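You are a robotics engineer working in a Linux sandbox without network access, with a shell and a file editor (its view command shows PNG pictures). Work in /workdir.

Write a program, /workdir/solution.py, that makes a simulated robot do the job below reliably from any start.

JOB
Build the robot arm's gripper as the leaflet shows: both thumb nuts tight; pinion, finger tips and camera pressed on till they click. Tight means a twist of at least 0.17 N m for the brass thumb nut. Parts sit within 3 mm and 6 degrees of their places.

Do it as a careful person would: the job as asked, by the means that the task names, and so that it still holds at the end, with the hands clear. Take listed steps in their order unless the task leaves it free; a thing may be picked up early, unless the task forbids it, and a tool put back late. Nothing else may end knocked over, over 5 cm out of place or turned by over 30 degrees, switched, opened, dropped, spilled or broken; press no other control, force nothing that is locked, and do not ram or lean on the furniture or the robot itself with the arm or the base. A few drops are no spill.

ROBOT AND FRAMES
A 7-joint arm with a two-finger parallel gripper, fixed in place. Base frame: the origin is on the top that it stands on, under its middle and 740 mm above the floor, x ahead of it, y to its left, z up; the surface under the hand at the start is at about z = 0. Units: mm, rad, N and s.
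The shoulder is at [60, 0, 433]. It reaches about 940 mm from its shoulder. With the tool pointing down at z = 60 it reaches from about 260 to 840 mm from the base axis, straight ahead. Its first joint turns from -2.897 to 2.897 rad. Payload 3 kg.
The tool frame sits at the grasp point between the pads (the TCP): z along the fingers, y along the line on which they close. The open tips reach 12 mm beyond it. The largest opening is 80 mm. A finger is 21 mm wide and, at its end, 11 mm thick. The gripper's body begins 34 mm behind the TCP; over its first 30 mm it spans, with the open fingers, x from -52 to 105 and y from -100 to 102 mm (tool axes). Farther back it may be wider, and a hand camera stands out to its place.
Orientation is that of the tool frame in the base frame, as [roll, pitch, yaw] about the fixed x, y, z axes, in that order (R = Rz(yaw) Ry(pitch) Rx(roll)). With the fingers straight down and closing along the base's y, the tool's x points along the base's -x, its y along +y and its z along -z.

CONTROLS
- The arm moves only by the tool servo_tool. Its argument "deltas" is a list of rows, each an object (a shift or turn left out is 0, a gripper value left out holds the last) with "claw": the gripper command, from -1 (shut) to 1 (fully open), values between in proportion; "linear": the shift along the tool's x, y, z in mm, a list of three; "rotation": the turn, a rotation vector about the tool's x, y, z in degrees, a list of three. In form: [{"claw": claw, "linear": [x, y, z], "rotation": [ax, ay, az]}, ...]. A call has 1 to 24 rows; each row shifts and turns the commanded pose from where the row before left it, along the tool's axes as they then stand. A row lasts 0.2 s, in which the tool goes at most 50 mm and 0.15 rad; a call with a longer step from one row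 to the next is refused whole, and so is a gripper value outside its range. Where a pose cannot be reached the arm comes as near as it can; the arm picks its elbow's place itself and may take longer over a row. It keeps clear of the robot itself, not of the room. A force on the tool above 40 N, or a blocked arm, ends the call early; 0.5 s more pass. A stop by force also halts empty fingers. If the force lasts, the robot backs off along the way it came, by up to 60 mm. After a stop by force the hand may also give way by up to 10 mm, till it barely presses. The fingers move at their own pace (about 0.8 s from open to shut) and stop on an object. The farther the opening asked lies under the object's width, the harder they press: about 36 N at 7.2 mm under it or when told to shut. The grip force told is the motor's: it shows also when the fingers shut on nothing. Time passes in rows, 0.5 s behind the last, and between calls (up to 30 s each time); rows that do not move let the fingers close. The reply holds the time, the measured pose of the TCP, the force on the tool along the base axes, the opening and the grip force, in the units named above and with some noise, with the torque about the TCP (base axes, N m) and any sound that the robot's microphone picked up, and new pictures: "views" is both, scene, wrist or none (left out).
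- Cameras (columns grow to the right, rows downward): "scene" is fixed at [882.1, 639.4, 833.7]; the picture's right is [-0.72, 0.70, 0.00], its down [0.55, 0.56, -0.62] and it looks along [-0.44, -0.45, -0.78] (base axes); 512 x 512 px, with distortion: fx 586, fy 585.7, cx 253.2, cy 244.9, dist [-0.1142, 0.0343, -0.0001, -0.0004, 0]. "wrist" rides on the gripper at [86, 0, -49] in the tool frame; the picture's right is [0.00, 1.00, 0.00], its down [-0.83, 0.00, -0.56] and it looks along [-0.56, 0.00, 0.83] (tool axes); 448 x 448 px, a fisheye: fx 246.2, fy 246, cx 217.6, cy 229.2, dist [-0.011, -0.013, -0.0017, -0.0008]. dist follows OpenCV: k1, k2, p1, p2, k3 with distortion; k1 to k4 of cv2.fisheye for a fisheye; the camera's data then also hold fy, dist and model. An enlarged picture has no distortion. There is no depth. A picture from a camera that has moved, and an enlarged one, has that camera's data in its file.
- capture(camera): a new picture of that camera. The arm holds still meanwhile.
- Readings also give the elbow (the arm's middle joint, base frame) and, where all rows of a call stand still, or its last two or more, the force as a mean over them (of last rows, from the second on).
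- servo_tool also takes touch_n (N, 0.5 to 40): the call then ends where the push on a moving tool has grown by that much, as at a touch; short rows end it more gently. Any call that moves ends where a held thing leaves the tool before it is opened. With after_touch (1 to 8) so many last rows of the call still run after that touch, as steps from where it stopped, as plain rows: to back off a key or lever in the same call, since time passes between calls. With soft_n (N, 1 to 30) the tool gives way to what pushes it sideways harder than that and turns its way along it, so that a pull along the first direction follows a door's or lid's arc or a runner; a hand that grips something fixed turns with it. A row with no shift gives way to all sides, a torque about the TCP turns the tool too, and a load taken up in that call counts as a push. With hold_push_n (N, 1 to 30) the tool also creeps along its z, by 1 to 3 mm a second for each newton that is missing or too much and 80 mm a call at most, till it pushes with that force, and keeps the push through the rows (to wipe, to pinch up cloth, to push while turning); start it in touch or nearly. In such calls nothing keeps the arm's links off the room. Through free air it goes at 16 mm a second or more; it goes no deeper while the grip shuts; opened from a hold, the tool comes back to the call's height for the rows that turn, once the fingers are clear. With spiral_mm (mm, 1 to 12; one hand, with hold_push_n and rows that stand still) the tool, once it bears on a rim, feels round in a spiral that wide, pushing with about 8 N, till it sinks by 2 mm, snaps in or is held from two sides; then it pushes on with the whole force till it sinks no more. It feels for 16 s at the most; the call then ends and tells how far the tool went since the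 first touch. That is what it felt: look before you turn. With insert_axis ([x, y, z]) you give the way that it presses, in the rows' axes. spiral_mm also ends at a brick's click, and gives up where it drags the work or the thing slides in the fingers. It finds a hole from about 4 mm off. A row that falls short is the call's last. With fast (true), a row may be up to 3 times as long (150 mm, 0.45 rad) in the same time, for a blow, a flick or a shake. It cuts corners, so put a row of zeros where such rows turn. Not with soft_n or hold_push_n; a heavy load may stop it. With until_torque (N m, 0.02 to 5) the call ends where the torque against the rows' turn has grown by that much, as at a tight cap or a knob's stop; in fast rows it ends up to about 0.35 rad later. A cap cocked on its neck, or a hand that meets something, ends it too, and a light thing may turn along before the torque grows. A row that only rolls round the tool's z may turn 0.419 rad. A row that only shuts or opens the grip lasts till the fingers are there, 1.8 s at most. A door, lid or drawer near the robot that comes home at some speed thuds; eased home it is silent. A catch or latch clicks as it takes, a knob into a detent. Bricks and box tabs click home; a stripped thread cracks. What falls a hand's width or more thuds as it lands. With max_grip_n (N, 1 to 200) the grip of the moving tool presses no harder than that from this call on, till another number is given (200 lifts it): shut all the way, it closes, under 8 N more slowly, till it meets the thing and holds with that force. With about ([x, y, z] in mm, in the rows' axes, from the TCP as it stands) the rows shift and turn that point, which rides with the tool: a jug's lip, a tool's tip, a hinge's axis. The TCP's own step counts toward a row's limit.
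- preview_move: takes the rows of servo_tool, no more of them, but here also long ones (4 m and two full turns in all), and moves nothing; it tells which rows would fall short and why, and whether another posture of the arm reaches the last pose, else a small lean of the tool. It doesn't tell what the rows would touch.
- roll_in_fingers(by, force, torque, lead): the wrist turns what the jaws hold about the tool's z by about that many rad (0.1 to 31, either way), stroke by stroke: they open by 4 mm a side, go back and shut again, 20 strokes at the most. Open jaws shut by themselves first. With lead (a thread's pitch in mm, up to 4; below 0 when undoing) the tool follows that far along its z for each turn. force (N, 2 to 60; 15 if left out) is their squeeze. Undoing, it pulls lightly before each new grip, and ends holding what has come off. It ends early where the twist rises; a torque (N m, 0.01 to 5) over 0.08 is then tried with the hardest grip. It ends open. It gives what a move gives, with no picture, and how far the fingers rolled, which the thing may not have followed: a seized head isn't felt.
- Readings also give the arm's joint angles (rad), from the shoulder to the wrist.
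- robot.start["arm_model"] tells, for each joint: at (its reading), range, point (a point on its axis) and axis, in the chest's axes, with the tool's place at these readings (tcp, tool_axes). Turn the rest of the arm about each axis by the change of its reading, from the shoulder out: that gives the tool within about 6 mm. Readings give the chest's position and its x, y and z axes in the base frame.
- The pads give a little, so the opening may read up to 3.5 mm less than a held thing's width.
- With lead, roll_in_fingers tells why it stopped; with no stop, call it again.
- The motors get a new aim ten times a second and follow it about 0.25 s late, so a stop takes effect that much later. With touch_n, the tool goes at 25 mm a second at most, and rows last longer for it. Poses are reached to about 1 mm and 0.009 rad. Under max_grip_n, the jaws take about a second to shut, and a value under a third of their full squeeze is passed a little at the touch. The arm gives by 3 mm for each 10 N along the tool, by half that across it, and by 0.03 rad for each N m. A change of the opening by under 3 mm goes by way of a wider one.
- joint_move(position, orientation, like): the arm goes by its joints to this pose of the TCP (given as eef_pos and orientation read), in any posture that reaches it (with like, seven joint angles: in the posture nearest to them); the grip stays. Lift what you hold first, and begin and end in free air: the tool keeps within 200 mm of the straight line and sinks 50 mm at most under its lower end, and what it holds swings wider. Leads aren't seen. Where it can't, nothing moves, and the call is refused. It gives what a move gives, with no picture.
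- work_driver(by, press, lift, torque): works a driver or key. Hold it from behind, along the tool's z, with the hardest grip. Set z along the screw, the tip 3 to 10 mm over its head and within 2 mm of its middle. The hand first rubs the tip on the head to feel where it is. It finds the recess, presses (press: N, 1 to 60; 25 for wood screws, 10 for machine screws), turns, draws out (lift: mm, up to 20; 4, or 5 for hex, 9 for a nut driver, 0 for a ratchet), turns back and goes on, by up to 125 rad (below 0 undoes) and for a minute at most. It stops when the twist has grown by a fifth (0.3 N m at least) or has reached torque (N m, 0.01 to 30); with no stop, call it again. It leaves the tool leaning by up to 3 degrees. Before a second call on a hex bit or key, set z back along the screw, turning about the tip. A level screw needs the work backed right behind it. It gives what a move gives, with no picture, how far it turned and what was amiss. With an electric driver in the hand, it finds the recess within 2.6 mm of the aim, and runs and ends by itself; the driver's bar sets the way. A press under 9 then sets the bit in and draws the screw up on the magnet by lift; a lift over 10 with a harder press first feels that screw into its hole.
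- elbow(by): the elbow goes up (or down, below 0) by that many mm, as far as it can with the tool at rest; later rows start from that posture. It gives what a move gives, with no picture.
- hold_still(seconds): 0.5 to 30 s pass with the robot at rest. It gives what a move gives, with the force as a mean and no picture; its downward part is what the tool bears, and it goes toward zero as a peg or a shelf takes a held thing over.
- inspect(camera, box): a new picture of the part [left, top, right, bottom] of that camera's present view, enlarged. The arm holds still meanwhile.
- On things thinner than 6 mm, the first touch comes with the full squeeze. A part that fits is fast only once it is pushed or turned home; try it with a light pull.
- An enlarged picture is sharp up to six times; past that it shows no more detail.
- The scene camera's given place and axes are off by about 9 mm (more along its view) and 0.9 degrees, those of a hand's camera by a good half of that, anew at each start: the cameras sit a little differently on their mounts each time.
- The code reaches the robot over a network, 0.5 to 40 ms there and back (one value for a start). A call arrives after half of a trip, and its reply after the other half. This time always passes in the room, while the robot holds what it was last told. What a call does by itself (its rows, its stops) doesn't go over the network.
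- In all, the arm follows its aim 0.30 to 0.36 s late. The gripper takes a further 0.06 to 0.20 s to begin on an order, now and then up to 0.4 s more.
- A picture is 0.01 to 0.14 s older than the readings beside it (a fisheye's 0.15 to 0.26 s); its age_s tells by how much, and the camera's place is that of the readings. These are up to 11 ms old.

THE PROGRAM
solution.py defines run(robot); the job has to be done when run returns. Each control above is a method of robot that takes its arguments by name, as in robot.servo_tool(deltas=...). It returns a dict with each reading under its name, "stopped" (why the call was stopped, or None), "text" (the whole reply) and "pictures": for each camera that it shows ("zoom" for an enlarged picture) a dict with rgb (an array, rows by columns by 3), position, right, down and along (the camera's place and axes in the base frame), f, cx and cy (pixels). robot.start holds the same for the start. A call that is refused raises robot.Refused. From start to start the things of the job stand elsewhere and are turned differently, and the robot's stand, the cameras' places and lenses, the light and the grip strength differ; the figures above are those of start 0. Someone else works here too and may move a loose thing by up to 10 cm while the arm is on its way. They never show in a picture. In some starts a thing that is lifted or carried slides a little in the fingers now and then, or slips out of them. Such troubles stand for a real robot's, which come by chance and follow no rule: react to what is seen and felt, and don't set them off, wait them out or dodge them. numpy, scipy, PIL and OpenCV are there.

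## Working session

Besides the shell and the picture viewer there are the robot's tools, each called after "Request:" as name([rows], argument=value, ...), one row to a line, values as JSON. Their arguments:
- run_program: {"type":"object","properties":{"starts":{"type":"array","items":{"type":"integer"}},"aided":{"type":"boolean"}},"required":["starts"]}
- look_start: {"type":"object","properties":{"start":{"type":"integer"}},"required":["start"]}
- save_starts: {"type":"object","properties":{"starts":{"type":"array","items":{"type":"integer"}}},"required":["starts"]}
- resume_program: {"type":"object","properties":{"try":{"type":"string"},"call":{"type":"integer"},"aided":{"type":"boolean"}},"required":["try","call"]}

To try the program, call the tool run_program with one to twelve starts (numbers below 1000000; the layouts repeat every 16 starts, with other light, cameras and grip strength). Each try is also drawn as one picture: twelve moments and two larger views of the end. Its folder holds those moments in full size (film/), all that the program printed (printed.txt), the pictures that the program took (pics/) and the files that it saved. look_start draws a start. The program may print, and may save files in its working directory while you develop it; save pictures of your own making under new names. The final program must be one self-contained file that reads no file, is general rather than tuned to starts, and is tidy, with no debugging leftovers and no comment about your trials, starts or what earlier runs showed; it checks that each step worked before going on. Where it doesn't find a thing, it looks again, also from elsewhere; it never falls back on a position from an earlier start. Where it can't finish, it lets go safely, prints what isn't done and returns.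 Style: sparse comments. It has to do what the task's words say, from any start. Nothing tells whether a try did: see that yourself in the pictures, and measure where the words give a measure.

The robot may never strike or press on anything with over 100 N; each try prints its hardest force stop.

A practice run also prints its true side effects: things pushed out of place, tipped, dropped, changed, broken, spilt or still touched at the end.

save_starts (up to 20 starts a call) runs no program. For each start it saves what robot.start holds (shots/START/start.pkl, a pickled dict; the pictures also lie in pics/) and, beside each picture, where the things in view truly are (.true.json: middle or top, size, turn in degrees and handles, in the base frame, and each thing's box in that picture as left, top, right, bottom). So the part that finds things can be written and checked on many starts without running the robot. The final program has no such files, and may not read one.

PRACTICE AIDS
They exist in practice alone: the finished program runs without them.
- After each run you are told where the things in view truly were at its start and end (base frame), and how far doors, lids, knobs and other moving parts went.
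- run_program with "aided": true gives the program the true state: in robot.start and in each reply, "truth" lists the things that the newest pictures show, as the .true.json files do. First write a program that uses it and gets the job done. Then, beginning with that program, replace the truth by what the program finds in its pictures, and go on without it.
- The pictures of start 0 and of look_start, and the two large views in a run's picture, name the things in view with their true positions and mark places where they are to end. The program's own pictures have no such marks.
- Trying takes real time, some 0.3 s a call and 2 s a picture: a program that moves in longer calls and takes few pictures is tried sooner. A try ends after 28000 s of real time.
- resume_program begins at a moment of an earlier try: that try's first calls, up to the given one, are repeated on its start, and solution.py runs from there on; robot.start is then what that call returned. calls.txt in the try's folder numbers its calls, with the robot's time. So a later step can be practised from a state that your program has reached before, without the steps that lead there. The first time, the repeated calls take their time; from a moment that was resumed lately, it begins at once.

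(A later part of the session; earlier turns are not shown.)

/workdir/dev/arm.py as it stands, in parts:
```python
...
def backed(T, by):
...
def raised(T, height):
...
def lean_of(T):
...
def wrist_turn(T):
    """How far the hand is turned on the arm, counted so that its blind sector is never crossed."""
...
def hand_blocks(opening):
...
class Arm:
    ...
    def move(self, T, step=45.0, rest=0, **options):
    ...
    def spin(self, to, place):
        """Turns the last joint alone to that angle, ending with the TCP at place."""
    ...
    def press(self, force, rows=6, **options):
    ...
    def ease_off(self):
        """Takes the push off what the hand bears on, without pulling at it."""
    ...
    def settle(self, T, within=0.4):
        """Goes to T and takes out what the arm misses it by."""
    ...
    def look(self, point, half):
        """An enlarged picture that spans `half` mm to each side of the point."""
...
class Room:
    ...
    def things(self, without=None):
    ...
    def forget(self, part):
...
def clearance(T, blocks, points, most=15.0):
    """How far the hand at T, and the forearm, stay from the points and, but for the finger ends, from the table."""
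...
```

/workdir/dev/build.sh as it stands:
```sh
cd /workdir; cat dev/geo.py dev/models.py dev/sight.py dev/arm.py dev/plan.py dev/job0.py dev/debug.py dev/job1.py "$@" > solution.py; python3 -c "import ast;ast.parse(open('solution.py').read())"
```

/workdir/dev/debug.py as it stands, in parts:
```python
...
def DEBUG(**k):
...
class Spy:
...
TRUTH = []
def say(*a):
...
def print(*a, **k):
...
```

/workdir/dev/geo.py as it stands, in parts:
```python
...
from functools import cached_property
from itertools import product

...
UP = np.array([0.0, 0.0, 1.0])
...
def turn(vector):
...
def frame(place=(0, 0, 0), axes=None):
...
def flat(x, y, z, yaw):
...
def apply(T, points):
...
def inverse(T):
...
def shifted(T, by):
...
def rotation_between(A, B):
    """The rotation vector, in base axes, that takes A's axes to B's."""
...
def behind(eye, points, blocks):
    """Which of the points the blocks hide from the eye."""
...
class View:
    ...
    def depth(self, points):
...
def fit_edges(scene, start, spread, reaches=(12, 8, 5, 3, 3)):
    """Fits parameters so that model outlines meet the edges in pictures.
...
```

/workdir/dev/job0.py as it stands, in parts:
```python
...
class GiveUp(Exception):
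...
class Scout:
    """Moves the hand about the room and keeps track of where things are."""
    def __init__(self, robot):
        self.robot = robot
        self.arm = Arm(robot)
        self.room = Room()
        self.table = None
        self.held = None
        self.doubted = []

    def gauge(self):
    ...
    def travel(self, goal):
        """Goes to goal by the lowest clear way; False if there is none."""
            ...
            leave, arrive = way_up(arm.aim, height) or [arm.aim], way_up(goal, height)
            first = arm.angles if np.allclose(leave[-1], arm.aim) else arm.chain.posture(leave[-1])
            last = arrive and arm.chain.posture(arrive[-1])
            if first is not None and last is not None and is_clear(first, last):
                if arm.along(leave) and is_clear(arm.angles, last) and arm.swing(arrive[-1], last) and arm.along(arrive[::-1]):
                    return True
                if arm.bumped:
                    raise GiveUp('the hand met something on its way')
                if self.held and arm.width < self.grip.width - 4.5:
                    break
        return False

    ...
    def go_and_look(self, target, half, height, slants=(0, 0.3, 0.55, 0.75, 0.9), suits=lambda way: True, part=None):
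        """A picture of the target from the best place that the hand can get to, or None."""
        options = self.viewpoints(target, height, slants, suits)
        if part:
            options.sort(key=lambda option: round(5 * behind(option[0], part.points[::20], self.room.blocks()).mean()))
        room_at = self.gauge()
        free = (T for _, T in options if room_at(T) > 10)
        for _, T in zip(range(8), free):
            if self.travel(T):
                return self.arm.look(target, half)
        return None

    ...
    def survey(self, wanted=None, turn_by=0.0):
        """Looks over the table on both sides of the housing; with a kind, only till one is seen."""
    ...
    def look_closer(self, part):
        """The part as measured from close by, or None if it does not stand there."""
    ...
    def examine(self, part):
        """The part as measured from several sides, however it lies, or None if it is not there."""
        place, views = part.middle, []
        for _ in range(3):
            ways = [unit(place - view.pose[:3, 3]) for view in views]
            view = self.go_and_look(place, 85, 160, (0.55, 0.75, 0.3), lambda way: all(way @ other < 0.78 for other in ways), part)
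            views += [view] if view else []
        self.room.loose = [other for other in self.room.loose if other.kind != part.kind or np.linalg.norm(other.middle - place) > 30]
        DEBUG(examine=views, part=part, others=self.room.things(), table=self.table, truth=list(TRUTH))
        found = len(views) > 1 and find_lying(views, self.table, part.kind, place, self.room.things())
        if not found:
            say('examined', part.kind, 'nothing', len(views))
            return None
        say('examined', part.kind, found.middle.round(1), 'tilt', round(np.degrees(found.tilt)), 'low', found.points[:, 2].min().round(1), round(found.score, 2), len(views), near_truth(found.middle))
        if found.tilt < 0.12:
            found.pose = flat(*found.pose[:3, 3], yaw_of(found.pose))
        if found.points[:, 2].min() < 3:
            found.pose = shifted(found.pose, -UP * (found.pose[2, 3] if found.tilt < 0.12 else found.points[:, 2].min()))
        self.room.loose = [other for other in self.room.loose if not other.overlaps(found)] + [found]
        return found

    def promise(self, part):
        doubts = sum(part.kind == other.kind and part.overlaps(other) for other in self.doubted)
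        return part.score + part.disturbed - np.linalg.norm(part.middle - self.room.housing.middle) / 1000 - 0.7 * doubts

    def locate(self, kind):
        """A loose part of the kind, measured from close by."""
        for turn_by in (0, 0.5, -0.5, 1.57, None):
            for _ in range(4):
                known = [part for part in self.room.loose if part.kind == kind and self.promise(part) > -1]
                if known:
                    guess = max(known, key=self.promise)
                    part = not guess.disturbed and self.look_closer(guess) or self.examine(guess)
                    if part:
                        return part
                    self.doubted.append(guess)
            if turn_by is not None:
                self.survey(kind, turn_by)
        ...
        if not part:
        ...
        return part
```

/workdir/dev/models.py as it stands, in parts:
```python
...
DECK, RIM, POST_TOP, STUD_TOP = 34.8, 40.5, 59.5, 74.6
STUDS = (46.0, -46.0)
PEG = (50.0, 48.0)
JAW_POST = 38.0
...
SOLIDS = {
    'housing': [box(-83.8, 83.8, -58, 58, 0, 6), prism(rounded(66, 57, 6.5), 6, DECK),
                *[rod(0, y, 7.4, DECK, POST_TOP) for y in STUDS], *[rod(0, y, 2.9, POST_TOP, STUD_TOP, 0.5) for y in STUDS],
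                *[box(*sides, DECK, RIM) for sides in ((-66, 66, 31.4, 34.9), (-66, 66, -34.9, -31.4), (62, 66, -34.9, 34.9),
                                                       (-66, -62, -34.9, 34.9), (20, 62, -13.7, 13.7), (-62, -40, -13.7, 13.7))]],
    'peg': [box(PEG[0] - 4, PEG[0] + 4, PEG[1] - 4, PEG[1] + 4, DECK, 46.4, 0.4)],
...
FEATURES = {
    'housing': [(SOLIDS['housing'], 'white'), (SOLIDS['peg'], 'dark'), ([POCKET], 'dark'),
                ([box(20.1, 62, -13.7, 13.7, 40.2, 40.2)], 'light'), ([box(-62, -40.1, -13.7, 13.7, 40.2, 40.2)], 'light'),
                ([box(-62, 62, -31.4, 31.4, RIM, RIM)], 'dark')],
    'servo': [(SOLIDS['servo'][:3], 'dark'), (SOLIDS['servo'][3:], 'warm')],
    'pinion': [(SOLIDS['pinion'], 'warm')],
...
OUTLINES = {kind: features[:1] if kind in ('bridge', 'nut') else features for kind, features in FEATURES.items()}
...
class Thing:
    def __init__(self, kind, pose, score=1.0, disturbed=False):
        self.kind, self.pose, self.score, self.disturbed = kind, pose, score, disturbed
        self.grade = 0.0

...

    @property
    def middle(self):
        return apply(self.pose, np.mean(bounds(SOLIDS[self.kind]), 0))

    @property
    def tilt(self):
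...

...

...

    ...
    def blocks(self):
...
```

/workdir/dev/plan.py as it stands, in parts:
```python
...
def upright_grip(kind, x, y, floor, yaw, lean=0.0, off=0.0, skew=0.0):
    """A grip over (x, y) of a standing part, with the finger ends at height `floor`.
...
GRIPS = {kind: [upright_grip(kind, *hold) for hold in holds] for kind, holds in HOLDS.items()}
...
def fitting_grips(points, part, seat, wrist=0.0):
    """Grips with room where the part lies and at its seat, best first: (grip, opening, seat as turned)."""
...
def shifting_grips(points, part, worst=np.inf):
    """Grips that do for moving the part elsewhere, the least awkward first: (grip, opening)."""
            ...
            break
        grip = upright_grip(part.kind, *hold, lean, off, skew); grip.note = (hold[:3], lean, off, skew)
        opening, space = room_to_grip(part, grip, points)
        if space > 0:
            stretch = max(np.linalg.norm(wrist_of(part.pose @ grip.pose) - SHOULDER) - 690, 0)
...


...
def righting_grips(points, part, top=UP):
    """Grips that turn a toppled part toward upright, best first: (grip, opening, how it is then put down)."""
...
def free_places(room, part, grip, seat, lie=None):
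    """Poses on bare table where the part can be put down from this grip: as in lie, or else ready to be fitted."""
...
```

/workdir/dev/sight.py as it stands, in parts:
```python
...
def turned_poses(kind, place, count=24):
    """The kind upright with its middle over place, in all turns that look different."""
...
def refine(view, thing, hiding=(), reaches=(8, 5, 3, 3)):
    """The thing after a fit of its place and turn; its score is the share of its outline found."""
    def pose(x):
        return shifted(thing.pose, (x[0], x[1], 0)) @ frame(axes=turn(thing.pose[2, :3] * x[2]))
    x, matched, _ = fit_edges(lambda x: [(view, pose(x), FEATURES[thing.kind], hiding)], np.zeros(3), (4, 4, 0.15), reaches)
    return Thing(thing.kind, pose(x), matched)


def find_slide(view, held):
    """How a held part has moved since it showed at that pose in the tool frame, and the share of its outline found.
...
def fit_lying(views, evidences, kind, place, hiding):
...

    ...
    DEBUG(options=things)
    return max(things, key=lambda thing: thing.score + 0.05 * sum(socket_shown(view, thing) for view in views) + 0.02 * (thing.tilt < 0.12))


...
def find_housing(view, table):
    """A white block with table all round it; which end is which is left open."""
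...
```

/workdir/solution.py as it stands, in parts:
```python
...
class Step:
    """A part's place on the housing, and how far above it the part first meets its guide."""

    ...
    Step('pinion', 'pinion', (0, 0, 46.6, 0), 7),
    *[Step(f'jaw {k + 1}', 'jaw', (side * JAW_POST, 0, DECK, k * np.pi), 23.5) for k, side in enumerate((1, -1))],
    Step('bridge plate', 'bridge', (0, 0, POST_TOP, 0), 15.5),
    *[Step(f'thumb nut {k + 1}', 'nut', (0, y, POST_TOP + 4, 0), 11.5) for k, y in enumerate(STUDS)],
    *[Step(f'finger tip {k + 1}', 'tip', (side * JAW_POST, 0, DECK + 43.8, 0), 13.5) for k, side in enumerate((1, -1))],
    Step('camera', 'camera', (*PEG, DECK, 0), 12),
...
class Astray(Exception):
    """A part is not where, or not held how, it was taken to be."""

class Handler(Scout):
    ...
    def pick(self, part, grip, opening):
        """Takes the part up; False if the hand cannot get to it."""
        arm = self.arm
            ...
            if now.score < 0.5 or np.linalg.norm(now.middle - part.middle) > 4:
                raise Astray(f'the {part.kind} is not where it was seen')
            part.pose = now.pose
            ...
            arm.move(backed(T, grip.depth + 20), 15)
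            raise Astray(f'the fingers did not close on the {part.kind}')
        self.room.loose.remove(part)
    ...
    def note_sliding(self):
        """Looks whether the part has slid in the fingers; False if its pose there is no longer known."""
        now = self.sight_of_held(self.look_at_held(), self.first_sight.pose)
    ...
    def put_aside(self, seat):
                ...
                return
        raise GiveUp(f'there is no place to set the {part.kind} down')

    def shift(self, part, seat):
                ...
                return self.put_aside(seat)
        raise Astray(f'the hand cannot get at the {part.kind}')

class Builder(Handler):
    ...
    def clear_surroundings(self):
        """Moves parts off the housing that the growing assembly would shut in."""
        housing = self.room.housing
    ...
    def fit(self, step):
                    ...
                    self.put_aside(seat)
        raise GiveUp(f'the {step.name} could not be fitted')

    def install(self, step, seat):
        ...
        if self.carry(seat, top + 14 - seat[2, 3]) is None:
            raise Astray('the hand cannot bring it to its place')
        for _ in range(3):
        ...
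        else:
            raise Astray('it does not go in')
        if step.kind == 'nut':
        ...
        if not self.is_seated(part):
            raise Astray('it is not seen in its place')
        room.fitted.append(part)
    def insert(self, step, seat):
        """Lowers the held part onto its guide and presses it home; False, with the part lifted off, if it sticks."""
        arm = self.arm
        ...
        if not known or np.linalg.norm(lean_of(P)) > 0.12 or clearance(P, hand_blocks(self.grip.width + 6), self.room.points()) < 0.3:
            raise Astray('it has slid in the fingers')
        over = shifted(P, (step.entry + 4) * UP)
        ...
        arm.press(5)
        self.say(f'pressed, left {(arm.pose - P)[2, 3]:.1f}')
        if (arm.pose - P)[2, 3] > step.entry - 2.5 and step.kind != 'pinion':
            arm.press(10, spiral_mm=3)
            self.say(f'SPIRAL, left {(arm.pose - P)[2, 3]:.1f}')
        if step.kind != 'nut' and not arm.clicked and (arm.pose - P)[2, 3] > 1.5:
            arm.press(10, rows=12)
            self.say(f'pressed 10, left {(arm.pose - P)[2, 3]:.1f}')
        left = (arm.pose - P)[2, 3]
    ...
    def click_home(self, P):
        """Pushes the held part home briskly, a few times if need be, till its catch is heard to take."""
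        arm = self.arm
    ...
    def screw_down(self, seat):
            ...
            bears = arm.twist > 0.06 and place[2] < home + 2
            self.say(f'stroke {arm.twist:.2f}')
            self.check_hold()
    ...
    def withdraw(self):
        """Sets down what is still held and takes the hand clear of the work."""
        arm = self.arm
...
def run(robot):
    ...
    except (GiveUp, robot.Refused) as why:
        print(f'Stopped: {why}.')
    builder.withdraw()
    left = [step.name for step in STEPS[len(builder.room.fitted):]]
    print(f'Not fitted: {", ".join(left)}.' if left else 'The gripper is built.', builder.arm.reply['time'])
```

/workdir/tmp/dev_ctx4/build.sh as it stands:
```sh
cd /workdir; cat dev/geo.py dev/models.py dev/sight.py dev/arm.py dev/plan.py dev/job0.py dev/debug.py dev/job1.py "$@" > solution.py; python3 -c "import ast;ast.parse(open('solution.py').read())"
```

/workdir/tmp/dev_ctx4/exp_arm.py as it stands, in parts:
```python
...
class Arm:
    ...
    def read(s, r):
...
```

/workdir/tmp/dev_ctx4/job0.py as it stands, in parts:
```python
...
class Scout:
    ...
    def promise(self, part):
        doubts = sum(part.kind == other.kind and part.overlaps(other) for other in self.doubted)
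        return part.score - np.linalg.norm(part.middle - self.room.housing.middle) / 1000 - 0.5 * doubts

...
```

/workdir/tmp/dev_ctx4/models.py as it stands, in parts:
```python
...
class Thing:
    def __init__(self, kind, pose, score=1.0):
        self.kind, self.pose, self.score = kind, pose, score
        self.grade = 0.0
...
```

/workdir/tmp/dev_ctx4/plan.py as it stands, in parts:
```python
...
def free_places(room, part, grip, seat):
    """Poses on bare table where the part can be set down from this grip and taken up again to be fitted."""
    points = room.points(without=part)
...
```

```bash
cd /workdir; cp -r dev tmp/dev_ctx5; cat > dev/job1.py <<'EOF'


# ---------------------------------------------------------------- taking up and setting down

class Astray(Exception):
    """A part is not where, or not held how, it was taken to be."""


class Handler(Scout):
    def pick(self, part, grip, opening):
        """Takes the part up; False if the hand cannot get to it."""
        arm = self.arm
        arm.grip(opening)
        if not self.travel(backed(part.pose @ grip.pose, grip.depth + 20)):
            return False
        self.confirm(part)
        T = part.pose @ grip.pose
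        arm.settle(backed(T, grip.depth + 5))
        arm.move(T, 5, touch_n=5)
        self.say('down')
        if np.linalg.norm((arm.pose - T)[:3, 3]) < 4:
            arm.grip(0)
        if not grip.width - 4 < arm.width < max(grip.width, grip.span) + 1.5:
            self.say('missed')
            arm.grip(opening)
            arm.move(backed(T, grip.depth + 20), 15)
            self.upset.add(part.kind)
            raise Astray(f'the fingers did not close on the {part.kind}')
        self.room.forget(part)
        self.size_up(part, grip)
        arm.move(shifted(backed(arm.aim, 15), 5 * UP), 10)
        self.check_hold()
        return True

    def confirm(self, part):
        """A last look at the part before the fingers go down on it."""
        view, hiding = self.arm.look(part.middle, part.radius + 12), self.room.blocks()
        if behind(view.pose[:3, 3], part.points[::10], hiding).mean() < 0.6:
            now = refine(view, part, hiding, (20, 12, 8, 5, 3, 3))
            DEBUG(close=view, part=now)
            say('close', (now.middle - part.middle)[:2].round(1), rotation_between(part.pose, now.pose)[2].round(3), round(now.score, 2))
            if now.score < (0.5 if part.upright else 0.3) or np.linalg.norm(now.middle - part.middle) > 4:
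                raise Astray(f'the {part.kind} is not where it was seen')
            part.pose = now.pose

    def size_up(self, part, grip):
        """Works out how the part sits in the fingers, which have centred it and turned it square."""
        arm = self.arm
        miss = inverse(arm.pose) @ part.pose @ grip.pose
        pitch = turn(rotation_between(np.eye(4), miss) * (0, 1, 0))
        self.grip, self.held = grip, Thing(part.kind, frame(miss[:3, 3] * (1, 0, 1), pitch) @ inverse(grip.square))
        if grip not in GRIPS[part.kind]:
            return
        view = self.look_at_held()
        seen = find_held(view, self.held, (3, 0.5, 0.1, 0.001, 0.001, 0.03))
        DEBUG(inhand=view, held=self.held, seen=seen, truth=list(TRUTH))
        say('held', (self.held.pose @ grip.square)[:3, 3].round(1), (seen.pose @ inverse(self.held.pose))[:3, 3].round(1), round(seen.score, 2), 'w', arm.width, round(grip.width, 1), true_in_hand(self))
        if seen.score > 0.5:
            self.held.pose[0, 3] += (seen.pose @ inverse(self.held.pose))[0, 3]
        self.first_sight = find_held(view, self.held, (3, 0.5, 3, 0.01, 0.08, 0.02))

    def look_at_held(self):
        view = self.arm.look(apply(self.arm.pose, self.held.middle), self.held.radius + 10)
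        alike = [thing for thing in self.room.things() if thing.kind == self.held.kind and view.depth(thing.points).min() > 20]
        view.hand += [(solid, thing.pose) for thing in alike for solid in SOLIDS[thing.kind]]
        return view

    def note_sliding(self):
        """Looks whether the part has slid in the fingers; False if its pose there is no longer known."""
        view = self.look_at_held()
        slide, matched = find_slide(view, self.first_sight)
        moved = np.linalg.norm(apply(slide, self.held.points) - self.held.points, axis=1).max()
        DEBUG(inhand=view, held=self.first_sight, slide=slide, truth=list(TRUTH))
        say('slide', slide[:3, 3].round(1), rotation_between(np.eye(4), slide).round(3), round(moved, 1), round(self.first_sight.score, 2), round(matched, 2), true_in_hand(self), 'SLID' if moved > 1.2 or matched < 0.35 else '')
        if moved > 1.2:
            self.held.pose, self.first_sight.pose = slide @ self.held.pose, slide @ self.first_sight.pose
        return matched > 0.35

    def check_hold(self):
        if self.empty_handed():
            self.say('DROPPED')
            kind, place = self.held.kind, apply(self.arm.pose, self.held.middle)
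            self.held = None
            points = self.room.points()
            floor = points[np.linalg.norm((points - place)[:, :2], axis=1) < 8, 2].max(initial=0)
            self.expect(Thing(kind, shifted(turned_poses(kind, place)[0], floor * UP)))
            raise Astray(f'the {kind} slipped out of the fingers')

    def expect(self, part):
        """Notes a part that may have tumbled, to be looked for first and with care."""
        part.score = 2.0
        self.room.loose.append(part)
        self.upset.add(part.kind)

    def carry(self, where, height):
        """Brings the held part to that height over its place; False if there is no way."""
        reached = self.travel(shifted(where @ inverse(self.held.pose), height * UP))
        self.check_hold()
        return reached

    def put_aside(self, seat, lie=None):
        """Sets the held part down on bare table."""
        arm, part = self.arm, Thing(self.held.kind, self.arm.pose @ self.held.pose)
        places = islice(free_places(self.room, part, self.grip, seat, lie), 4)
        there = next((there for there in places if self.carry(there, 25)), None)
        if there is None:
            raise GiveUp(f'there is no place to set the {part.kind} down')
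        arm.move(shifted(there @ inverse(self.held.pose), -8 * UP), 4, touch_n=3)
        self.say('set down')
        self.check_hold()
        arm.ease_off()
        arm.grip(self.grip.width + 12)
        self.held, part.pose = None, there
        if lie is None:
            self.room.loose.append(part)
        else:
            self.expect(part)
        arm.move(backed(arm.aim, self.grip.depth + 20), 15)

    def shift(self, part, seat):
        """Moves an awkwardly placed part to where it can be gripped for fitting, or turns a toppled one toward upright."""
        points = self.room.points(without=part)
        ways = [(*way, None) for way in shifting_grips(points, part)] if part.upright else righting_grips(points, part)
        for grip, opening, lie in islice(ways, 5):
            say('shift', part.kind, grip.note)
            if next(free_places(self.room, part, grip, seat, lie), None) is not None and self.pick(part, grip, opening):
                return self.put_aside(seat, lie)
        self.doubted.append(part)
        raise Astray(f'the hand cannot get at the {part.kind}')


# ---------------------------------------------------------------- the job

class Step:
    """A part's place on the housing, and how far above it the part first meets its guide."""

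    def __init__(self, name, kind, place, entry):
        self.name, self.kind, self.seat, self.entry = name, kind, flat(*place), entry


STEPS = [
    Step('servo', 'servo', (0, 0, 7, 0), 28),
    Step('pinion', 'pinion', (0, 0, 46.6, 0), 7),
    *[Step(f'jaw {k + 1}', 'jaw', (side * JAW_POST, 0, DECK, k * np.pi), 23.5) for k, side in enumerate((1, -1))],
    Step('bridge plate', 'bridge', (0, 0, POST_TOP, 0), 15.5),
    *[Step(f'thumb nut {k + 1}', 'nut', (0, y, POST_TOP + 4, 0), 11.5) for k, y in enumerate(STUDS)],
    *[Step(f'finger tip {k + 1}', 'tip', (side * JAW_POST, 0, DECK + 43.8, 0), 13.5) for k, side in enumerate((1, -1))],
    Step('camera', 'camera', (*PEG, DECK, 0), 12),
]
CLICKING = ('pinion', 'tip', 'camera')
PITCH = 1.0  # mm a turn
TIGHT = 0.17  # N m


class Builder(Handler):
    def __init__(self, robot):
        super().__init__(robot)
        self.shortfalls = []

    def build(self):
        self.find_housing()
        self.survey()
        say([(p.kind[:3], *p.middle[:2].round().astype(int).tolist()) for p in self.room.loose])
        self.clear_surroundings()
        for step in STEPS:
            self.fit(step)

    def seat_of(self, step):
        return self.room.housing.pose @ step.seat

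    def clear_surroundings(self):
        """Moves parts off the housing that the growing assembly would shut in."""
        housing = self.room.housing
        for index, step in {step.kind: (index, step) for index, step in enumerate(STEPS)}.values():
            points = np.concatenate([housing.points, *[Thing(s.kind, self.seat_of(s)).points for s in STEPS[:index]]])
            for part in [p for p in self.room.loose if p.kind == step.kind and np.linalg.norm(p.middle - housing.middle) < 160]:
                if index and not shifting_grips(points, part, 0.7):
                    try:
                        part = self.measure(part)
                        if part:
                            self.shift(part, self.seat_of(step))
                    except Astray as trouble:
                        print(f'Making room: {trouble}.')

    def fit(self, step):
        seat = self.seat_of(step)
        say('==', step.name, self.arm.reply['time'])
        for _ in range(14):
            try:
                if self.held:
                    self.put_aside(seat)
                part = self.locate(step.kind)
                grips = fitting_grips(self.room.points(without=part), part, seat, wrist_turn(self.arm.aim)) if part.upright else []
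                for grip, opening, turned in grips[:3]:
                    if self.pick(part, grip, opening):
                        return self.install(step, turned)
                self.shift(part, seat)
            except Astray as trouble:
                print(f'{step.name.capitalize()}: {trouble}.')
        raise GiveUp(f'the {step.name} could not be fitted')

    def install(self, step, seat):
        arm, room = self.arm, self.room
        if step.kind == 'nut':
            seat = seat @ flat(0, 0, 0, 2.8 - wrist_turn(seat @ inverse(self.held.pose)))
        top = max(thing.points[:, 2].max() for thing in (room.housing, *room.fitted))
        if not self.carry(seat, top + 14 - seat[2, 3]):
            raise Astray('the hand cannot bring it to its place')
        if not any(self.insert(step, seat) for _ in range(3)):
            self.upset.add(step.kind)
            raise Astray('it does not go in')
        home, self.held = seat @ inverse(self.held.pose), None
        if step.kind == 'nut':
            self.screw_down(step, np.r_[seat[:2, 3], home[2, 3]])
        arm.grip(self.grip.width + 6)
        arm.move(raised(arm.aim, top + 45), 15)
        part = Thing(step.kind, seat)
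        if step.kind in CLICKING and not arm.clicked:
            self.expect(part)
            raise Astray('its catch has let go')
        if not self.is_seated(part):
            self.upset.add(step.kind)
            raise Astray('it is not seen in its place')
        room.fitted.append(part)

    def insert(self, step, seat):
        """Lowers the held part onto its guide and presses it home; False, with the part lifted off, if it sticks."""
        arm = self.arm
        arm.move(shifted(seat @ inverse(self.held.pose), (step.entry + 8) * UP), 15, rest=2, touch_n=8)
        self.check_hold()
        known = self.note_sliding()
        P = seat @ inverse(self.held.pose)
        if not known or np.linalg.norm(lean_of(P)) > 0.12 or clearance(P, hand_blocks(self.grip.width + 6), self.room.points()) < 0.3:
            raise Astray('it has slid in the fingers')
        over = shifted(P, (step.entry + 4) * UP)
        arm.settle(over)
        arm.clicked = False
        arm.move(shifted(P, -1.5 * UP), 3, touch_n=4)
        self.say('in')
        self.check_hold()
        arm.press(5)
        self.say(f'pressed, left {(arm.pose - P)[2, 3]:.1f}')
        if (arm.pose - P)[2, 3] > step.entry - 2.5 and step.kind != 'pinion':
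            arm.press(10, spiral_mm=3)
            self.say(f'SPIRAL, left {(arm.pose - P)[2, 3]:.1f}')
        if step.kind != 'nut' and not arm.clicked and (arm.pose - P)[2, 3] > 1.5:
            arm.press(10, rows=12)
            self.say(f'pressed 10, left {(arm.pose - P)[2, 3]:.1f}')
        left = (arm.pose - P)[2, 3]
        arm.ease_off()
        self.check_hold()
        if self.click_home(P) if step.kind in CLICKING else left < (step.entry - 2.5 if step.kind == 'nut' else 2):
            return True
        arm.move(raised(arm.aim, over[2, 3] + 4), 5, touch_n=15)
        return False

    def click_home(self, P):
        """Pushes the held part home briskly, a few times if need be, till its catch is heard to take."""
        arm = self.arm
        for _ in range(5):
            if arm.clicked or (arm.pose - P)[2, 3] > 3:
                break
            arm.move(shifted(arm.aim, 4.5 * UP), 3, rest=2)
            arm.move(shifted(arm.aim, -7.5 * UP), 3, rest=2)
            self.say('brisk')
            arm.ease_off()
        return arm.clicked

    def screw_down(self, step, home):
        """Runs the nut down, stroke by stroke, with a light grip that slips once it bears; then tightens it."""
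        arm = self.arm
        first, last = arm.chain.limits[:, 6] + (0.3, -0.25)
        place, peaks = np.r_[home[:2], arm.pose[2, 3]], []
        for _ in range(20):
            arm.grip(0, 10)
            if arm.width < self.grip.width - 4.5:
                self.upset.add(step.kind)
                raise Astray('it has left its stud')
            place[2] = max(place[2] - PITCH * (last - arm.angles[6]) / (2 * np.pi), home[2])
            arm.spin(last, place)
            bears = arm.twist > 0.06 and place[2] < home[2] + 2
            self.say(f'stroke {arm.twist:.2f}')
            arm.grip(self.grip.width + 6)
            arm.spin(first, place)
            if bears or place[2] == home[2]:
                peaks.append(self.tighten(place))
                if peaks[-1] > TIGHT + 0.015:
                    return
                if sum(peak > 0.12 for peak in peaks) > 2:
                    self.shortfalls.append(f'The {step.name} is tight only to about {max(peaks):.2f} N m.')
                    return
        raise GiveUp(f'the {step.name} does not run down')

    def tighten(self, place):
        """Turns on with a firm grip till the nut is well tight or the fingers slip; the highest twist felt."""
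        arm, twists, peak = self.arm, [], 0.0
        arm.grip(0, 32)
        while len(twists) < (24 if peak > 0.08 else 10) and peak < TIGHT + 0.07:
            arm.spin(arm.angles[6] + 0.06, place)
            twists.append(arm.twist)
            peak = max(peak, sum(twists[-3:]) / 3)
        self.say(f'tight {peak:.3f} {arm.reply["grasp_force"]} {twists}')
        arm.grip(self.grip.width + 6)
        return peak

    def is_seated(self, part):
        """Whether the part shows in its place: at a glance, or else from several sides."""
        view = self.arm.look(part.middle, part.radius + 15)
        seen = refine(view, part, [block for thing in self.room.fitted for block in thing.blocks], (12, 8, 5, 3, 3))
        DEBUG(after=view, fixed=[seen])
        say('seated', (seen.middle - part.middle)[:2].round(1), rotation_between(part.pose, seen.pose)[2].round(3), round(seen.score, 2), true_on_housing(self, part))
        if part.kind == 'nut' or seen.score > 0.4 and np.linalg.norm(seen.middle - part.middle) < 3.5:
            return True
        self.room.loose.append(part)
        seen = self.examine(part)
        if seen and seen.upright and np.linalg.norm(seen.middle - part.middle) < 3.5:
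            self.room.forget(seen)
            return True
        return False

    def withdraw(self):
        """Sets down what is still held and takes the hand clear of the work."""
        arm = self.arm
        if self.held:
            with suppress(GiveUp, Astray):
                self.put_aside(self.seat_of(STEPS[len(self.room.fitted)]))
        if self.held:
            arm.move(shifted(arm.aim, -arm.pose[2, 3] * UP), 5, touch_n=3)
            arm.grip(self.grip.width + 12)
            self.held = None
            arm.move(backed(arm.aim, 40), 5, touch_n=10)
        with suppress(GiveUp):
            if not self.travel(raised(arm.aim, 220)):
                arm.move(backed(arm.aim, 40), 5, touch_n=10)


def run(robot):
    builder = Builder(robot)
    try:
        builder.build()
    except (GiveUp, robot.Refused) as why:
        print(f'Stopped: {why}.')
    builder.withdraw()
    left = [step.name for step in STEPS[len(builder.room.fitted):]]
    if left:
        builder.shortfalls.append(f'Not fitted: {", ".join(left)}.')
    print(' '.join(builder.shortfalls) or 'The gripper is built.')
EOF
python3 - <<'EOF'
import re
def sub(path, a, b, n=1):
    s = open(path).read()
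    assert s.count(a) >= 1, (path, a)
    open(path, 'w').write(s.replace(a, b) if n == 0 else s.replace(a, b, n))
sub('dev/geo.py', 'from itertools import product', 'from itertools import islice, product')
sub('dev/models.py', '''    def __init__(self, kind, pose, score=1.0, disturbed=False):
        self.kind, self.pose, self.score, self.disturbed = kind, pose, score, disturbed''', '''    def __init__(self, kind, pose, score=1.0):
        self.kind, self.pose, self.score = kind, pose, score''')
sub('dev/models.py', '''    @property
    def tilt(self):
        return np.arccos(np.clip(self.pose[2, 2], -1, 1))
''', '''    @property
    def upright(self):
        return self.pose[2, 2] > np.cos(0.12)
''')
sub('dev/sight.py', "    x, matched, _ = fit_edges(lambda x: [(view, pose(x), FEATURES[thing.kind], hiding)], np.zeros(3), (4, 4, 0.15), reaches)\n    return Thing(thing.kind, pose(x), matched)\n",
 '''    features = (FEATURES if thing.upright else OUTLINES)[thing.kind]
    x, matched, _ = fit_edges(lambda x: [(view, pose(x), features, hiding)], np.zeros(3), (4, 4, 0.15), reaches)
    return Thing(thing.kind, pose(x), matched)


def find_held(view, held, spread):
    """A held part in the tool frame, as the picture shows it."""
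    def pose(x):
        return frame(x[:3], turn(x[3:])) @ held.pose
    x, matched, _ = fit_edges(lambda x: [(view, view.tool @ pose(x), FEATURES[held.kind], ())], np.zeros(6), spread, (25, 16, 10, 6, 4, 3))
    return Thing(held.kind, pose(x), matched)
''')
sub('dev/sight.py', "0.02 * (thing.tilt < 0.12)", "0.02 * thing.upright")
sub('dev/sight.py', "    def pose(x):\n        return shifted(thing.pose, (x[0], x[1], 0)) @ frame(axes=turn(thing.pose[2, :3] * x[2]))", "    def pose(x):\n        return shifted(thing.pose, (x[0], x[1], 0)) @ frame(axes=turn(thing.pose[2, :3] * x[2]))")
sub('dev/plan.py', "        grip = upright_grip(part.kind, *hold, lean, off, skew); grip.note = (hold[:3], lean, off, skew)\n", "        grip = upright_grip(part.kind, *hold, lean, off, skew)\n        grip.note = (hold[:3], lean, off, skew)\n")
sub('dev/job0.py', '''        self.held = None
        self.doubted = []
''', '''        self.held = self.grip = self.first_sight = None
        self.doubted = []
        self.upset = set()

    def empty_handed(self):
        return self.arm.width < self.grip.width - 4.5
''')
sub('dev/job0.py', "if self.held and arm.width < self.grip.width - 4.5:", "if self.held and self.empty_handed():")
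sub('dev/job0.py', '''        for _, T in zip(range(8), free):
''', '''        for T in islice(free, 8):
''')
sub('dev/job0.py', "'tilt', round(np.degrees(found.tilt))", "'up', found.pose[:3, 2].round(2)")
sub('dev/job0.py', "        if found.tilt < 0.12:", "        if found.upright:")
sub('dev/job0.py', "if found.tilt < 0.12 else", "if found.upright else")
sub('dev/job0.py', "part.score + part.disturbed - ", "part.score - ")
sub('dev/job0.py', "                    part = not guess.disturbed and self.look_closer(guess) or self.examine(guess)\n", "                    part = self.measure(guess)\n")
sub('dev/job0.py', '''    def promise(self, part):
''', '''    def measure(self, part):
        first, second = (self.examine, self.look_closer) if part.kind in self.upset else (self.look_closer, self.examine)
        return first(part) or second(part)

    def promise(self, part):
''')
sub('dev/job1.py', "            if arm.width < self.grip.width - 4.5:", "            if self.empty_handed():")
s = open('dev/debug.py').read()
s += '''
def true_in_hand(self):
    """True middle of the held part minus the believed one, in the tool frame."""
    m = apply(self.arm.pose, self.held.middle)
    t = sorted(TRUTH, key=lambda t: np.linalg.norm(np.array(t['centre']) - m))[:1]
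    return t and ('true', ((np.array(t[0]['centre']) - m) @ self.arm.pose[:3, :3]).round(1), t[0].get('tilt'))

def true_on_housing(self, part):
    return [(apply(inverse(self.room.housing.pose), t['centre']).round(1), t['yaw'], t['tilt']) for t in TRUTH if np.linalg.norm(np.array(t['centre']) - part.middle) < 8][:1]

def _say(self, tag):
    r = self.arm.reply
    extra = [l[:50] for l in r['text'].split('\\n') if l.startswith(('heard', 'stopped', 'spiral', 'felt'))]
    say(tag, r['time'], apply(inverse(self.room.housing.pose), self.arm.pose[:3, 3]).round(1), 'F', self.arm.force.round(1), 'w', r['grip_width'], *extra)
Scout.say = _say
'''
open('dev/debug.py', 'w').write(s)
open('dev/spy_run.py', 'w').write('''

_run = run
def run(robot):
    _run(Spy(robot))
''')
open('dev/build.sh', 'w').write('''cd /workdir; cat dev/geo.py dev/models.py dev/sight.py dev/arm.py dev/plan.py dev/job0.py dev/debug.py dev/job1.py dev/spy_run.py "$@" > solution.py; python3 -c "import ast;ast.parse(open('solution.py').read())"; python3 -m pyflakes solution.py 2>/dev/null | head
''')
EOF
sh dev/build.sh; grep -n "tilt\|disturbed" solution.py | head -20; python3 -c "import pyflakes" ; cat dev/t_survey.py
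```

```text
622:    tilts = [turn(unit(np.cross(up, UP) + (1e-6, 0, 0)) * np.arccos(unit(np.array(up))[2])) for up in ups]
623:    return [turn((0, 0, k * np.pi / 8)) @ tilt for tilt in tilts for k in range(16)]
1166:            tilts = np.arccos(np.clip(hands[:, 2] @ axes.T @ top, -1, 1))
1169:                costs = np.where(lowest > depths + 1.5, np.maximum(tilts, 0.1) + 0.1 * np.abs(leans), np.inf)
1345:        for wrist, back, side, height, tilt in stations if wrist_turn(arm.aim) < 0.8 else stations[::-1]:
1347:            if self.travel(frame(place + axes @ (back, side, -height), axes @ turn((0, tilt, 0)))):
1498:    return [(t[0]['name'].split()[-1], t[0]['centre'], t[0]['yaw'], t[0].get('tilt'))] if t else []
1504:    return t and ('true', ((np.array(t[0]['centre']) - m) @ self.arm.pose[:3, :3]).round(1), t[0].get('tilt'))
1507:    return [(apply(inverse(self.room.housing.pose), t['centre']).round(1), t['yaw'], t['tilt']) for t in TRUTH if np.linalg.norm(np.array(t['centre']) - part.middle) < 8][:1]
import sys,json,pickle,time
exec(''.join(open(f'dev/{n}.py').read() for n in ('geo','models','sight','arm')))
np.set_printoptions(precision=1,suppress=True,linewidth=200)
def load(path):
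    f=open(path,'rb')
    while True:
        try: yield pickle.load(f)
        except EOFError: return
def view_of(d):
    v=View(d['picture']); v.pose=d['pose']; v.tool=d['tool']; v.width=d['width']
    v.hand=[(s,v.tool) for s in hand_solids(d['width'])]; return v
def draw(v,things,im=None):
    im=v.rgb.copy() if im is None else im
    for p in things:
        patch,c=silhouette(v,SOLIDS[p.kind],p.pose); cs,_=cv2.findContours(patch,0,1); cv2.drawContours(im,cs,-1,(255,0,255),1,offset=tuple(map(int,c)))
        cv2.putText(im,f'{p.kind[:3]} {p.score:.2f}',tuple(map(int,c)),0,.4,(255,255,0))
    return im
def sheet(ims,name='tmp/a.png',cols=4):
    ims=list(ims)
    while len(ims)%cols: ims.append(ims[0]*0)
    cv2.imwrite(name,np.vstack([np.hstack(ims[k:k+cols]) for k in range(0,len(ims),cols)])[:,:,::-1])
if __name__=='__main__':
    ims=[]
    for d in load(sys.argv[1]):
        if 'survey' in d:
            v=view_of(d['survey']); fixed=[Thing(*t) for t in d['fixed']]; tb=table_tint(v)
            hid=[b for t in fixed for b in t.blocks]+v.hand
            parts=spot(v,tb,hid); ims.append(draw(v,parts))
            m=colour_masks(v,tb); im=np.zeros_like(v.rgb)
            for k,c in dict(table=(0,70,50),white=(255,255,255),bridge=(150,150,150),servo=(90,60,90),jaw=(0,0,255),tip=(255,0,0),pinion=(255,128,0),nut=(255,255,0),camera=(0,255,0)).items(): im[m[k]]=c
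            im[covered(v,hid,3)]//=2; ims.append(im)
    sheet(ims[:12],cols=4)Traceback (most recent call last):
  File "<string>", line 1, in <module>
    import pyflakes
ModuleNotFoundError: No module named 'pyflakes'
```

```bash
cd /workdir; cat > dev/exp_topple.py <<'EOF'

X, Y = np.eye(3)[:2]
PLAN = [('tip', [X]), ('camera', [X]), ('pinion', [X]), ('nut', [X]), ('servo', [Y]), ('jaw', [Y]), ('bridge', [X])]
def build(self):
    self.find_housing()
    self.survey()
    seat = self.seat_of(STEPS[0])
    for kind, tops in PLAN:
        say('== topple', kind, self.arm.reply['time'])
        try:
            for top in tops:
                part = self.locate(kind)
                for grip, opening, lie in islice(righting_grips(self.room.points(without=part), part, top), 5):
                    say('topple', grip.note)
                    if next(free_places(self.room, part, grip, seat, lie), None) is not None and self.pick(part, grip, opening):
                        self.put_aside(seat, lie)
                        break
                else:
                    say('no toppling grip')
        except (Astray, GiveUp) as e:
            say('!!', e)
        say('== right', kind, self.arm.reply['time'])
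        for k in range(6):
            try:
                if self.held: self.put_aside(seat)
                part = self.locate(kind)
                if part.upright: break
                self.shift(part, seat)
            except Astray as e:
                say('!!', e)
            except GiveUp as e:
                say('!!', e); break
Builder.build = build
EOF
sh dev/build.sh dev/exp_topple.py
```

```text
(no output)
```

Request:
run_program(starts=[0], aided=true)

```text
start 0: the program ran to its end; ended at 1180 s after 527 calls; force stops 1, the hardest at 40 N; side effects: none; picture: runs/037_start0/film.png
truly, at the start (base frame, mm): black gripper servo middle [559.0, 328.0, 23.0], turned 78.0 degrees; blue toothed jaw middle [782.0, 256.0, 29.0], turned 73.0 degrees; blue toothed jaw middle [328.0, 145.0, 29.0], turned 17.0 degrees; grey bridge plate middle [145.0, 198.0, 8.0], turned -3.0 degrees; orange pinion middle [502.0, 74.0, 6.0], turned -92.0 degrees; red finger tip middle [355.0, 291.0, 12.0], turned -165.0 degrees; red finger tip middle [402.0, 183.0, 12.0], turned 26.0 degrees; brass thumb nut middle [579.0, 264.0, 7.0], turned -120.0 degrees; brass thumb nut middle [372.0, 337.0, 7.0], turned 147.0 degrees; green camera middle [438.0, 314.0, 14.0], turned -22.0 degrees; leaflet middle [388.0, -107.0, 133.0], turned 180.0 degrees
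truly, at the end (base frame, mm): black gripper servo middle [626.0, 324.0, 23.0], turned 53.0 degrees; blue toothed jaw middle [783.0, 256.0, 28.0], turned 74.0 degrees; blue toothed jaw middle [597.0, 69.0, 29.0], turned 3.0 degrees; grey bridge plate middle [175.0, 324.0, 8.0], turned 83.0 degrees; orange pinion middle [675.0, 100.0, 6.0], turned -77.0 degrees; red finger tip middle [355.0, 291.0, 12.0], turned -165.0 degrees; red finger tip middle [275.0, 250.0, 12.0], turned 29.0 degrees; brass thumb nut middle [677.0, 0.0, 7.0], turned -134.0 degrees; brass thumb nut middle [372.0, 337.0, 7.0], turned 147.0 degrees; green camera middle [438.0, 314.0, 14.0], turned -22.0 degrees
Not fitted: servo, pinion, jaw 1, jaw 2, bridge plate, thumb nut 1, thumb nut 2, finger tip 1, finger tip 2, camera.
```

```bash
cd /workdir; cut -c1-220 runs/037_start0/say.txt
```

```text
calibration [500.021 189.971   0.251   0.001  -0.575   4.788   9.104   0.006  -0.001   0.01 ] 0.935907487259898
== topple tip 45.6
located tip [402.5 183.1] 26 0.92 1.0
topple (np.float64(0.91), 'lean', np.float64(0.0), 'left', np.float64(0.67))
close [-1.2 -1.3] -0.002 0.79
down 67.2 [-97.4  -6.9  20.7] F [-0.3 -1.3  0.4] w 27.5
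set down 81.2 [-227.4   66.    18.6] F [ 1.4 -0.6  0.6] w 19.6 stopped in row 9: the force on the tool changed by
== right tip 85.4
examined tip [272.9 255.1   9. ] up [-0.42  0.9  -0.09] low 0.4 0.88 3 [('tip', [273.0, 255.0, 8.0], 115.0, 90)]
shift tip (np.float64(0.58), 'lean', np.float64(0.9), 'left', np.float64(0.21))
close [-0.6  0.9] 0.013 0.96
down 134.3 [-228.6   70.9   20.6] F [-0.2 -0.1  0.4] w 28.5
set down 153.2 [-215.3   65.4   19.6] F [-0.5  0.5  1.5] w 19.4 stopped in row 9: the force on the tool changed by
examined tip [275.3 250.2  12.5] up [-0.01  0.02  1.  ] low 0.7 0.87 3 [('tip', [275.0, 250.0, 12.0], 29.0, 0)]
== topple camera 171.4
located camera [438.1 313.9] 68 0.73 0.93
topple (np.float64(0.39), 'lean', np.float64(0.9), 'left', np.float64(0.12))
close [0.3 1.2] 0.006 0.98
down 208.3 [-53.4 145.8  31.2] F [0.5 0.  1.5] w 32.1 stopped in row 3: the force on the tool changed by
missed 208.3 [-53.4 145.8  31.2] F [0.5 0.  1.5] w 32.1 stopped in row 3: the force on the tool changed by
!! the fingers did not close on the camera
== right camera 210.2
examined camera [438.2 314.1  14.6] up [-0.   -0.01  1.  ] low 0.6 0.79 3 [('camera', [438.0, 314.0, 14.0], -22.0, 0)]
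== topple pinion 227.3
located pinion [502.4  74.3] -2 0.84 0.95
topple (np.float64(1.87), 'lean', np.float64(0.2), 'left', np.float64(1.57))
close [-0.1 -1.1] -0.0 0.99
down 263.8 [   2.9 -103.6   15.3] F [-0.2 -0.4  0.1] w 47.2
DROPPED 270.2 [  75.4 -124.7  109.3] F [ 0.1 -0.1  0.7] w 0.1 stopped: the held thing left the tool; the command
!! the pinion slipped out of the fingers
== right pinion 270.2
examined pinion [517.1  48.2   7.4] up [ 0.01  0.01 -1.  ] low 2.1 0.9 3 [('pinion', [517.0, 48.0, 6.0], 100.0, 180)]
shift pinion (np.float64(2.91), 'lean', np.float64(0.1), 'left', np.float64(2.48))
close [0.3 1.1] 0.005 0.81
down 312.2 [  27.9 -126.6   29.1] F [ 0.1 -0.3  0.4] w 41.3 stopped in row 2: the force on the tool changed by
missed 312.2 [  27.9 -126.6   29.1] F [ 0.1 -0.3  0.4] w 41.3 stopped in row 2: the force on the tool changed by
!! the fingers did not close on the pinion
examined pinion [517.   48.3   7.5] up [ 0.01  0.01 -1.  ] low 2.1 0.88 3 [('pinion', [517.0, 48.0, 6.0], 100.0, 180)]
shift pinion (np.float64(2.7), 'lean', np.float64(0.01), 'left', np.float64(2.24))
close [ 0.8 -1.3] 0.005 0.69
down 361.5 [  10.2 -131.6   13.6] F [-1.1  0.3 -0.3] w 47.2
set down 373.0 [  98.3 -141.4   31.3] F [1.  0.5 1.1] w 31.9 stopped in row 9: the force on the tool changed by
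examined pinion [599.7  49.7   7.5] up [ 0.    0.01 -1.  ] low 2.3 0.89 3 [('pinion', [600.0, 50.0, 6.0], -167.0, 180)]
shift pinion (np.float64(2.27), 'lean', np.float64(0.9), 'left', np.float64(1.69))
close [0.4 0.5] -0.003 0.95
down 421.4 [ 109.3 -133.1   18.2] F [ 0.1 -0.2 -0.5] w 40.9
set down 433.6 [ 160.8 -118.    31.6] F [ 0.1 -0.1  0.3] w 31.7 stopped in row 9: the force on the tool changed by
examined pinion [650.7  74.3  18.9] up [-0.98  0.22  0.  ] low 1.0 0.9 3 [('pinion', [651.0, 74.0, 18.0], -103.0, 90)]
shift pinion (np.float64(0.59), 'lean', np.float64(0.5), 'left', np.float64(0.22))
close [ 2.2 -0.3] 0.006 0.9
down 477.1 [ 144.5 -115.    21.8] F [-0.1  0.6 -0.1] w 49.5
set down 489.1 [175.2 -87.6  15.7] F [ 0.  -0.1  1.2] w 34.5 stopped in row 9: the force on the tool changed by
examined pinion [675.1  99.6   7.4] up [-0.   -0.01  1.  ] low 2.0 0.87 3 [('pinion', [675.0, 100.0, 6.0], -77.0, 0)]
== topple nut 509.2
located nut [579.  264.3] -8 0.91 1.0
topple (np.float64(1.01), 'lean', np.float64(0.2), 'left', np.float64(0.47))
close [-1.5  0.2] 0.001 0.93
down 540.2 [82.8 73.7 21.7] F [-0.6 -0.8 -0.6] w 32.8
set down 552.1 [176.5 -29.3  22.8] F [0.4 0.  0. ] w 23.6 stopped in row 9: the force on the tool changed by
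== right nut 556.1
examined nut [674.3 138.2  12.4] up [ 0.02  0.14 -0.99] low 3.7 0.9 3 [('nut', [674.0, 139.0, 7.0], 159.0, 0)]
shift nut (np.float64(2.42), 'lean', np.float64(0.4), 'left', np.float64(2.03))
close [-0.3  0.9] 0.013 0.43
down 596.8 [173.9 -53.4  18.2] F [1.4 0.3 0.1] w 38.3
set down 607.5 [ 199.9 -185.3   18. ] F [0.4 0.3 0.7] w 23.8 stopped in row 9: the force on the tool changed by
examined nut [696.9  -2.1  13.9] up [-0.03  1.    0.  ] low 1.8 0.85 3 [('nut', [697.0, -2.0, 13.0], -178.0, 90)]
shift nut (np.float64(0.6), 'lean', np.float64(0.8), 'left', np.float64(0.22))
close [-0.4  0.8] -0.004 0.74
down 648.6 [ 195.2 -183.1   19.4] F [0.5 0.  0.1] w 37.6
set down 661.0 [ 180.7 -189.7   18.2] F [ 0.4 -0.4  0.9] w 23.4 stopped in row 9: the force on the tool changed by
examined nut [677.1   0.5   7.7] up [ 0.11 -0.03  0.99] low -0.0 0.88 3 [('nut', [677.0, 0.0, 7.0], -134.0, 0)]
== topple servo 683.9
located servo [557.1 314.9] -99 0.84 0.78
topple (np.float64(0.48), 'lean', np.float64(0.5), 'left', np.float64(0.17))
close [-1.8 -0.8] 0.013 0.68
down 729.0 [ 59.8 124.4  34. ] F [-0.3  0.3 -0.1] w 68.2
set down 741.5 [116.8 141.2  17.5] F [-0.3  0.5  2.1] w 52.8 stopped in row 9: the force on the tool changed by
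== right servo 746.4
examined servo [626.9 323.3  11.2] up [-0.81  0.59  0.02] low 0.6 0.59 3 [('servo', [627.0, 323.0, 10.0], 54.0, 90)]
shift servo (np.float64(0.45), 'lean', np.float64(0.9), 'left', np.float64(0.1))
close [-1.2  0.6] 0.003 0.63
down 802.4 [132.  129.7  26.3] F [-0.6  0.4 -0.1] w 53.7
set down 813.8 [138.7 125.3  19.3] F [1.1 0.4 0.6] w 39.2 stopped in row 9: the force on the tool changed by
examined servo [626.1 324.1  23.9] up [-0.01  0.01  1.  ] low 0.7 0.64 3 [('servo', [626.0, 324.0, 23.0], 53.0, 0)]
== topple jaw 831.4
located jaw [328.2 145.8] 18 0.81 0.85
topple (np.float64(0.43), 'lean', np.float64(0.5), 'left', np.float64(0.17))
close [ 0.7 -1.2] -0.001 0.88
down 893.0 [-136.5  -38.5   36.2] F [-0.4 -0.1 -0.4] w 24.3
set down 906.6 [-161.5 -116.4   17.8] F [-0.2  0.   1.2] w 9.4 stopped in row 9: the force on the tool changed by
== right jaw 911.0
examined jaw [378.   76.2  10.6] up [-0.21  0.98  0.01] low 1.5 0.88 3 [('jaw', [378.0, 76.0, 9.0], -167.0, 90)]
shift jaw (np.float64(1.3), 'lean', np.float64(0.43), 'left', np.float64(0.96))
close [ 0.4 -1.2] -0.0 0.9
down 967.0 [-156.2 -107.    24.2] F [-0.2 -0.1  0. ] w 18.2
set down 979.9 [ 135.9 -147.5   35.4] F [ 0.6 -0.3  0.4] w 8.9 stopped in row 9: the force on the tool changed by
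examined jaw [596.8  69.6  29.7] up [-0.    0.01  1.  ] low 1.1 0.85 3 [('jaw', [597.0, 69.0, 29.0], 3.0, 0)]
== topple bridge 1000.3
located bridge [145.  197.7] -3 0.89 0.97
topple (np.float64(0.55), 'lean', np.float64(0.9), 'left', np.float64(0.12))
close [1.  0.4] -0.005 0.83
down 1060.0 [-353.5    8.9   22.4] F [-0.2 -0.4  0. ] w 35.6
set down 1080.4 [-283.9   82.9   24.1] F [0.4 0.5 0.7] w 26.5 stopped in row 8: the force on the tool changed by
== right bridge 1084.6
examined bridge [203.9 274.7  20.1] up [ 0.99 -0.1  -0.02] low 0.8 0.58 3 [('plate', [204.0, 274.0, 19.0], -6.0, 90)]
shift bridge (np.float64(0.57), 'lean', np.float64(0.5), 'left', np.float64(0.2))
close [0.3 1. ] 0.045 0.99
down 1131.0 [-283.2   85.1   20.9] F [0.1 0.1 0.2] w 41.7
set down 1144.2 [-325.   134.9   26.7] F [-0.2 -0.1  0.3] w 26.9 stopped in row 8: the force on the tool changed by
examined bridge [174.5 324.2  10.4] up [-0.    0.01  1.  ] low 2.1 0.87 3 [('plate', [175.0, 324.0, 8.0], 83.0, 0)]
!! Not fitted: servo, pinion, jaw 1, jaw 2, bridge plate, thumb nut 1, thumb nut 2, finger tip 1, finger tip 2, camera.
```

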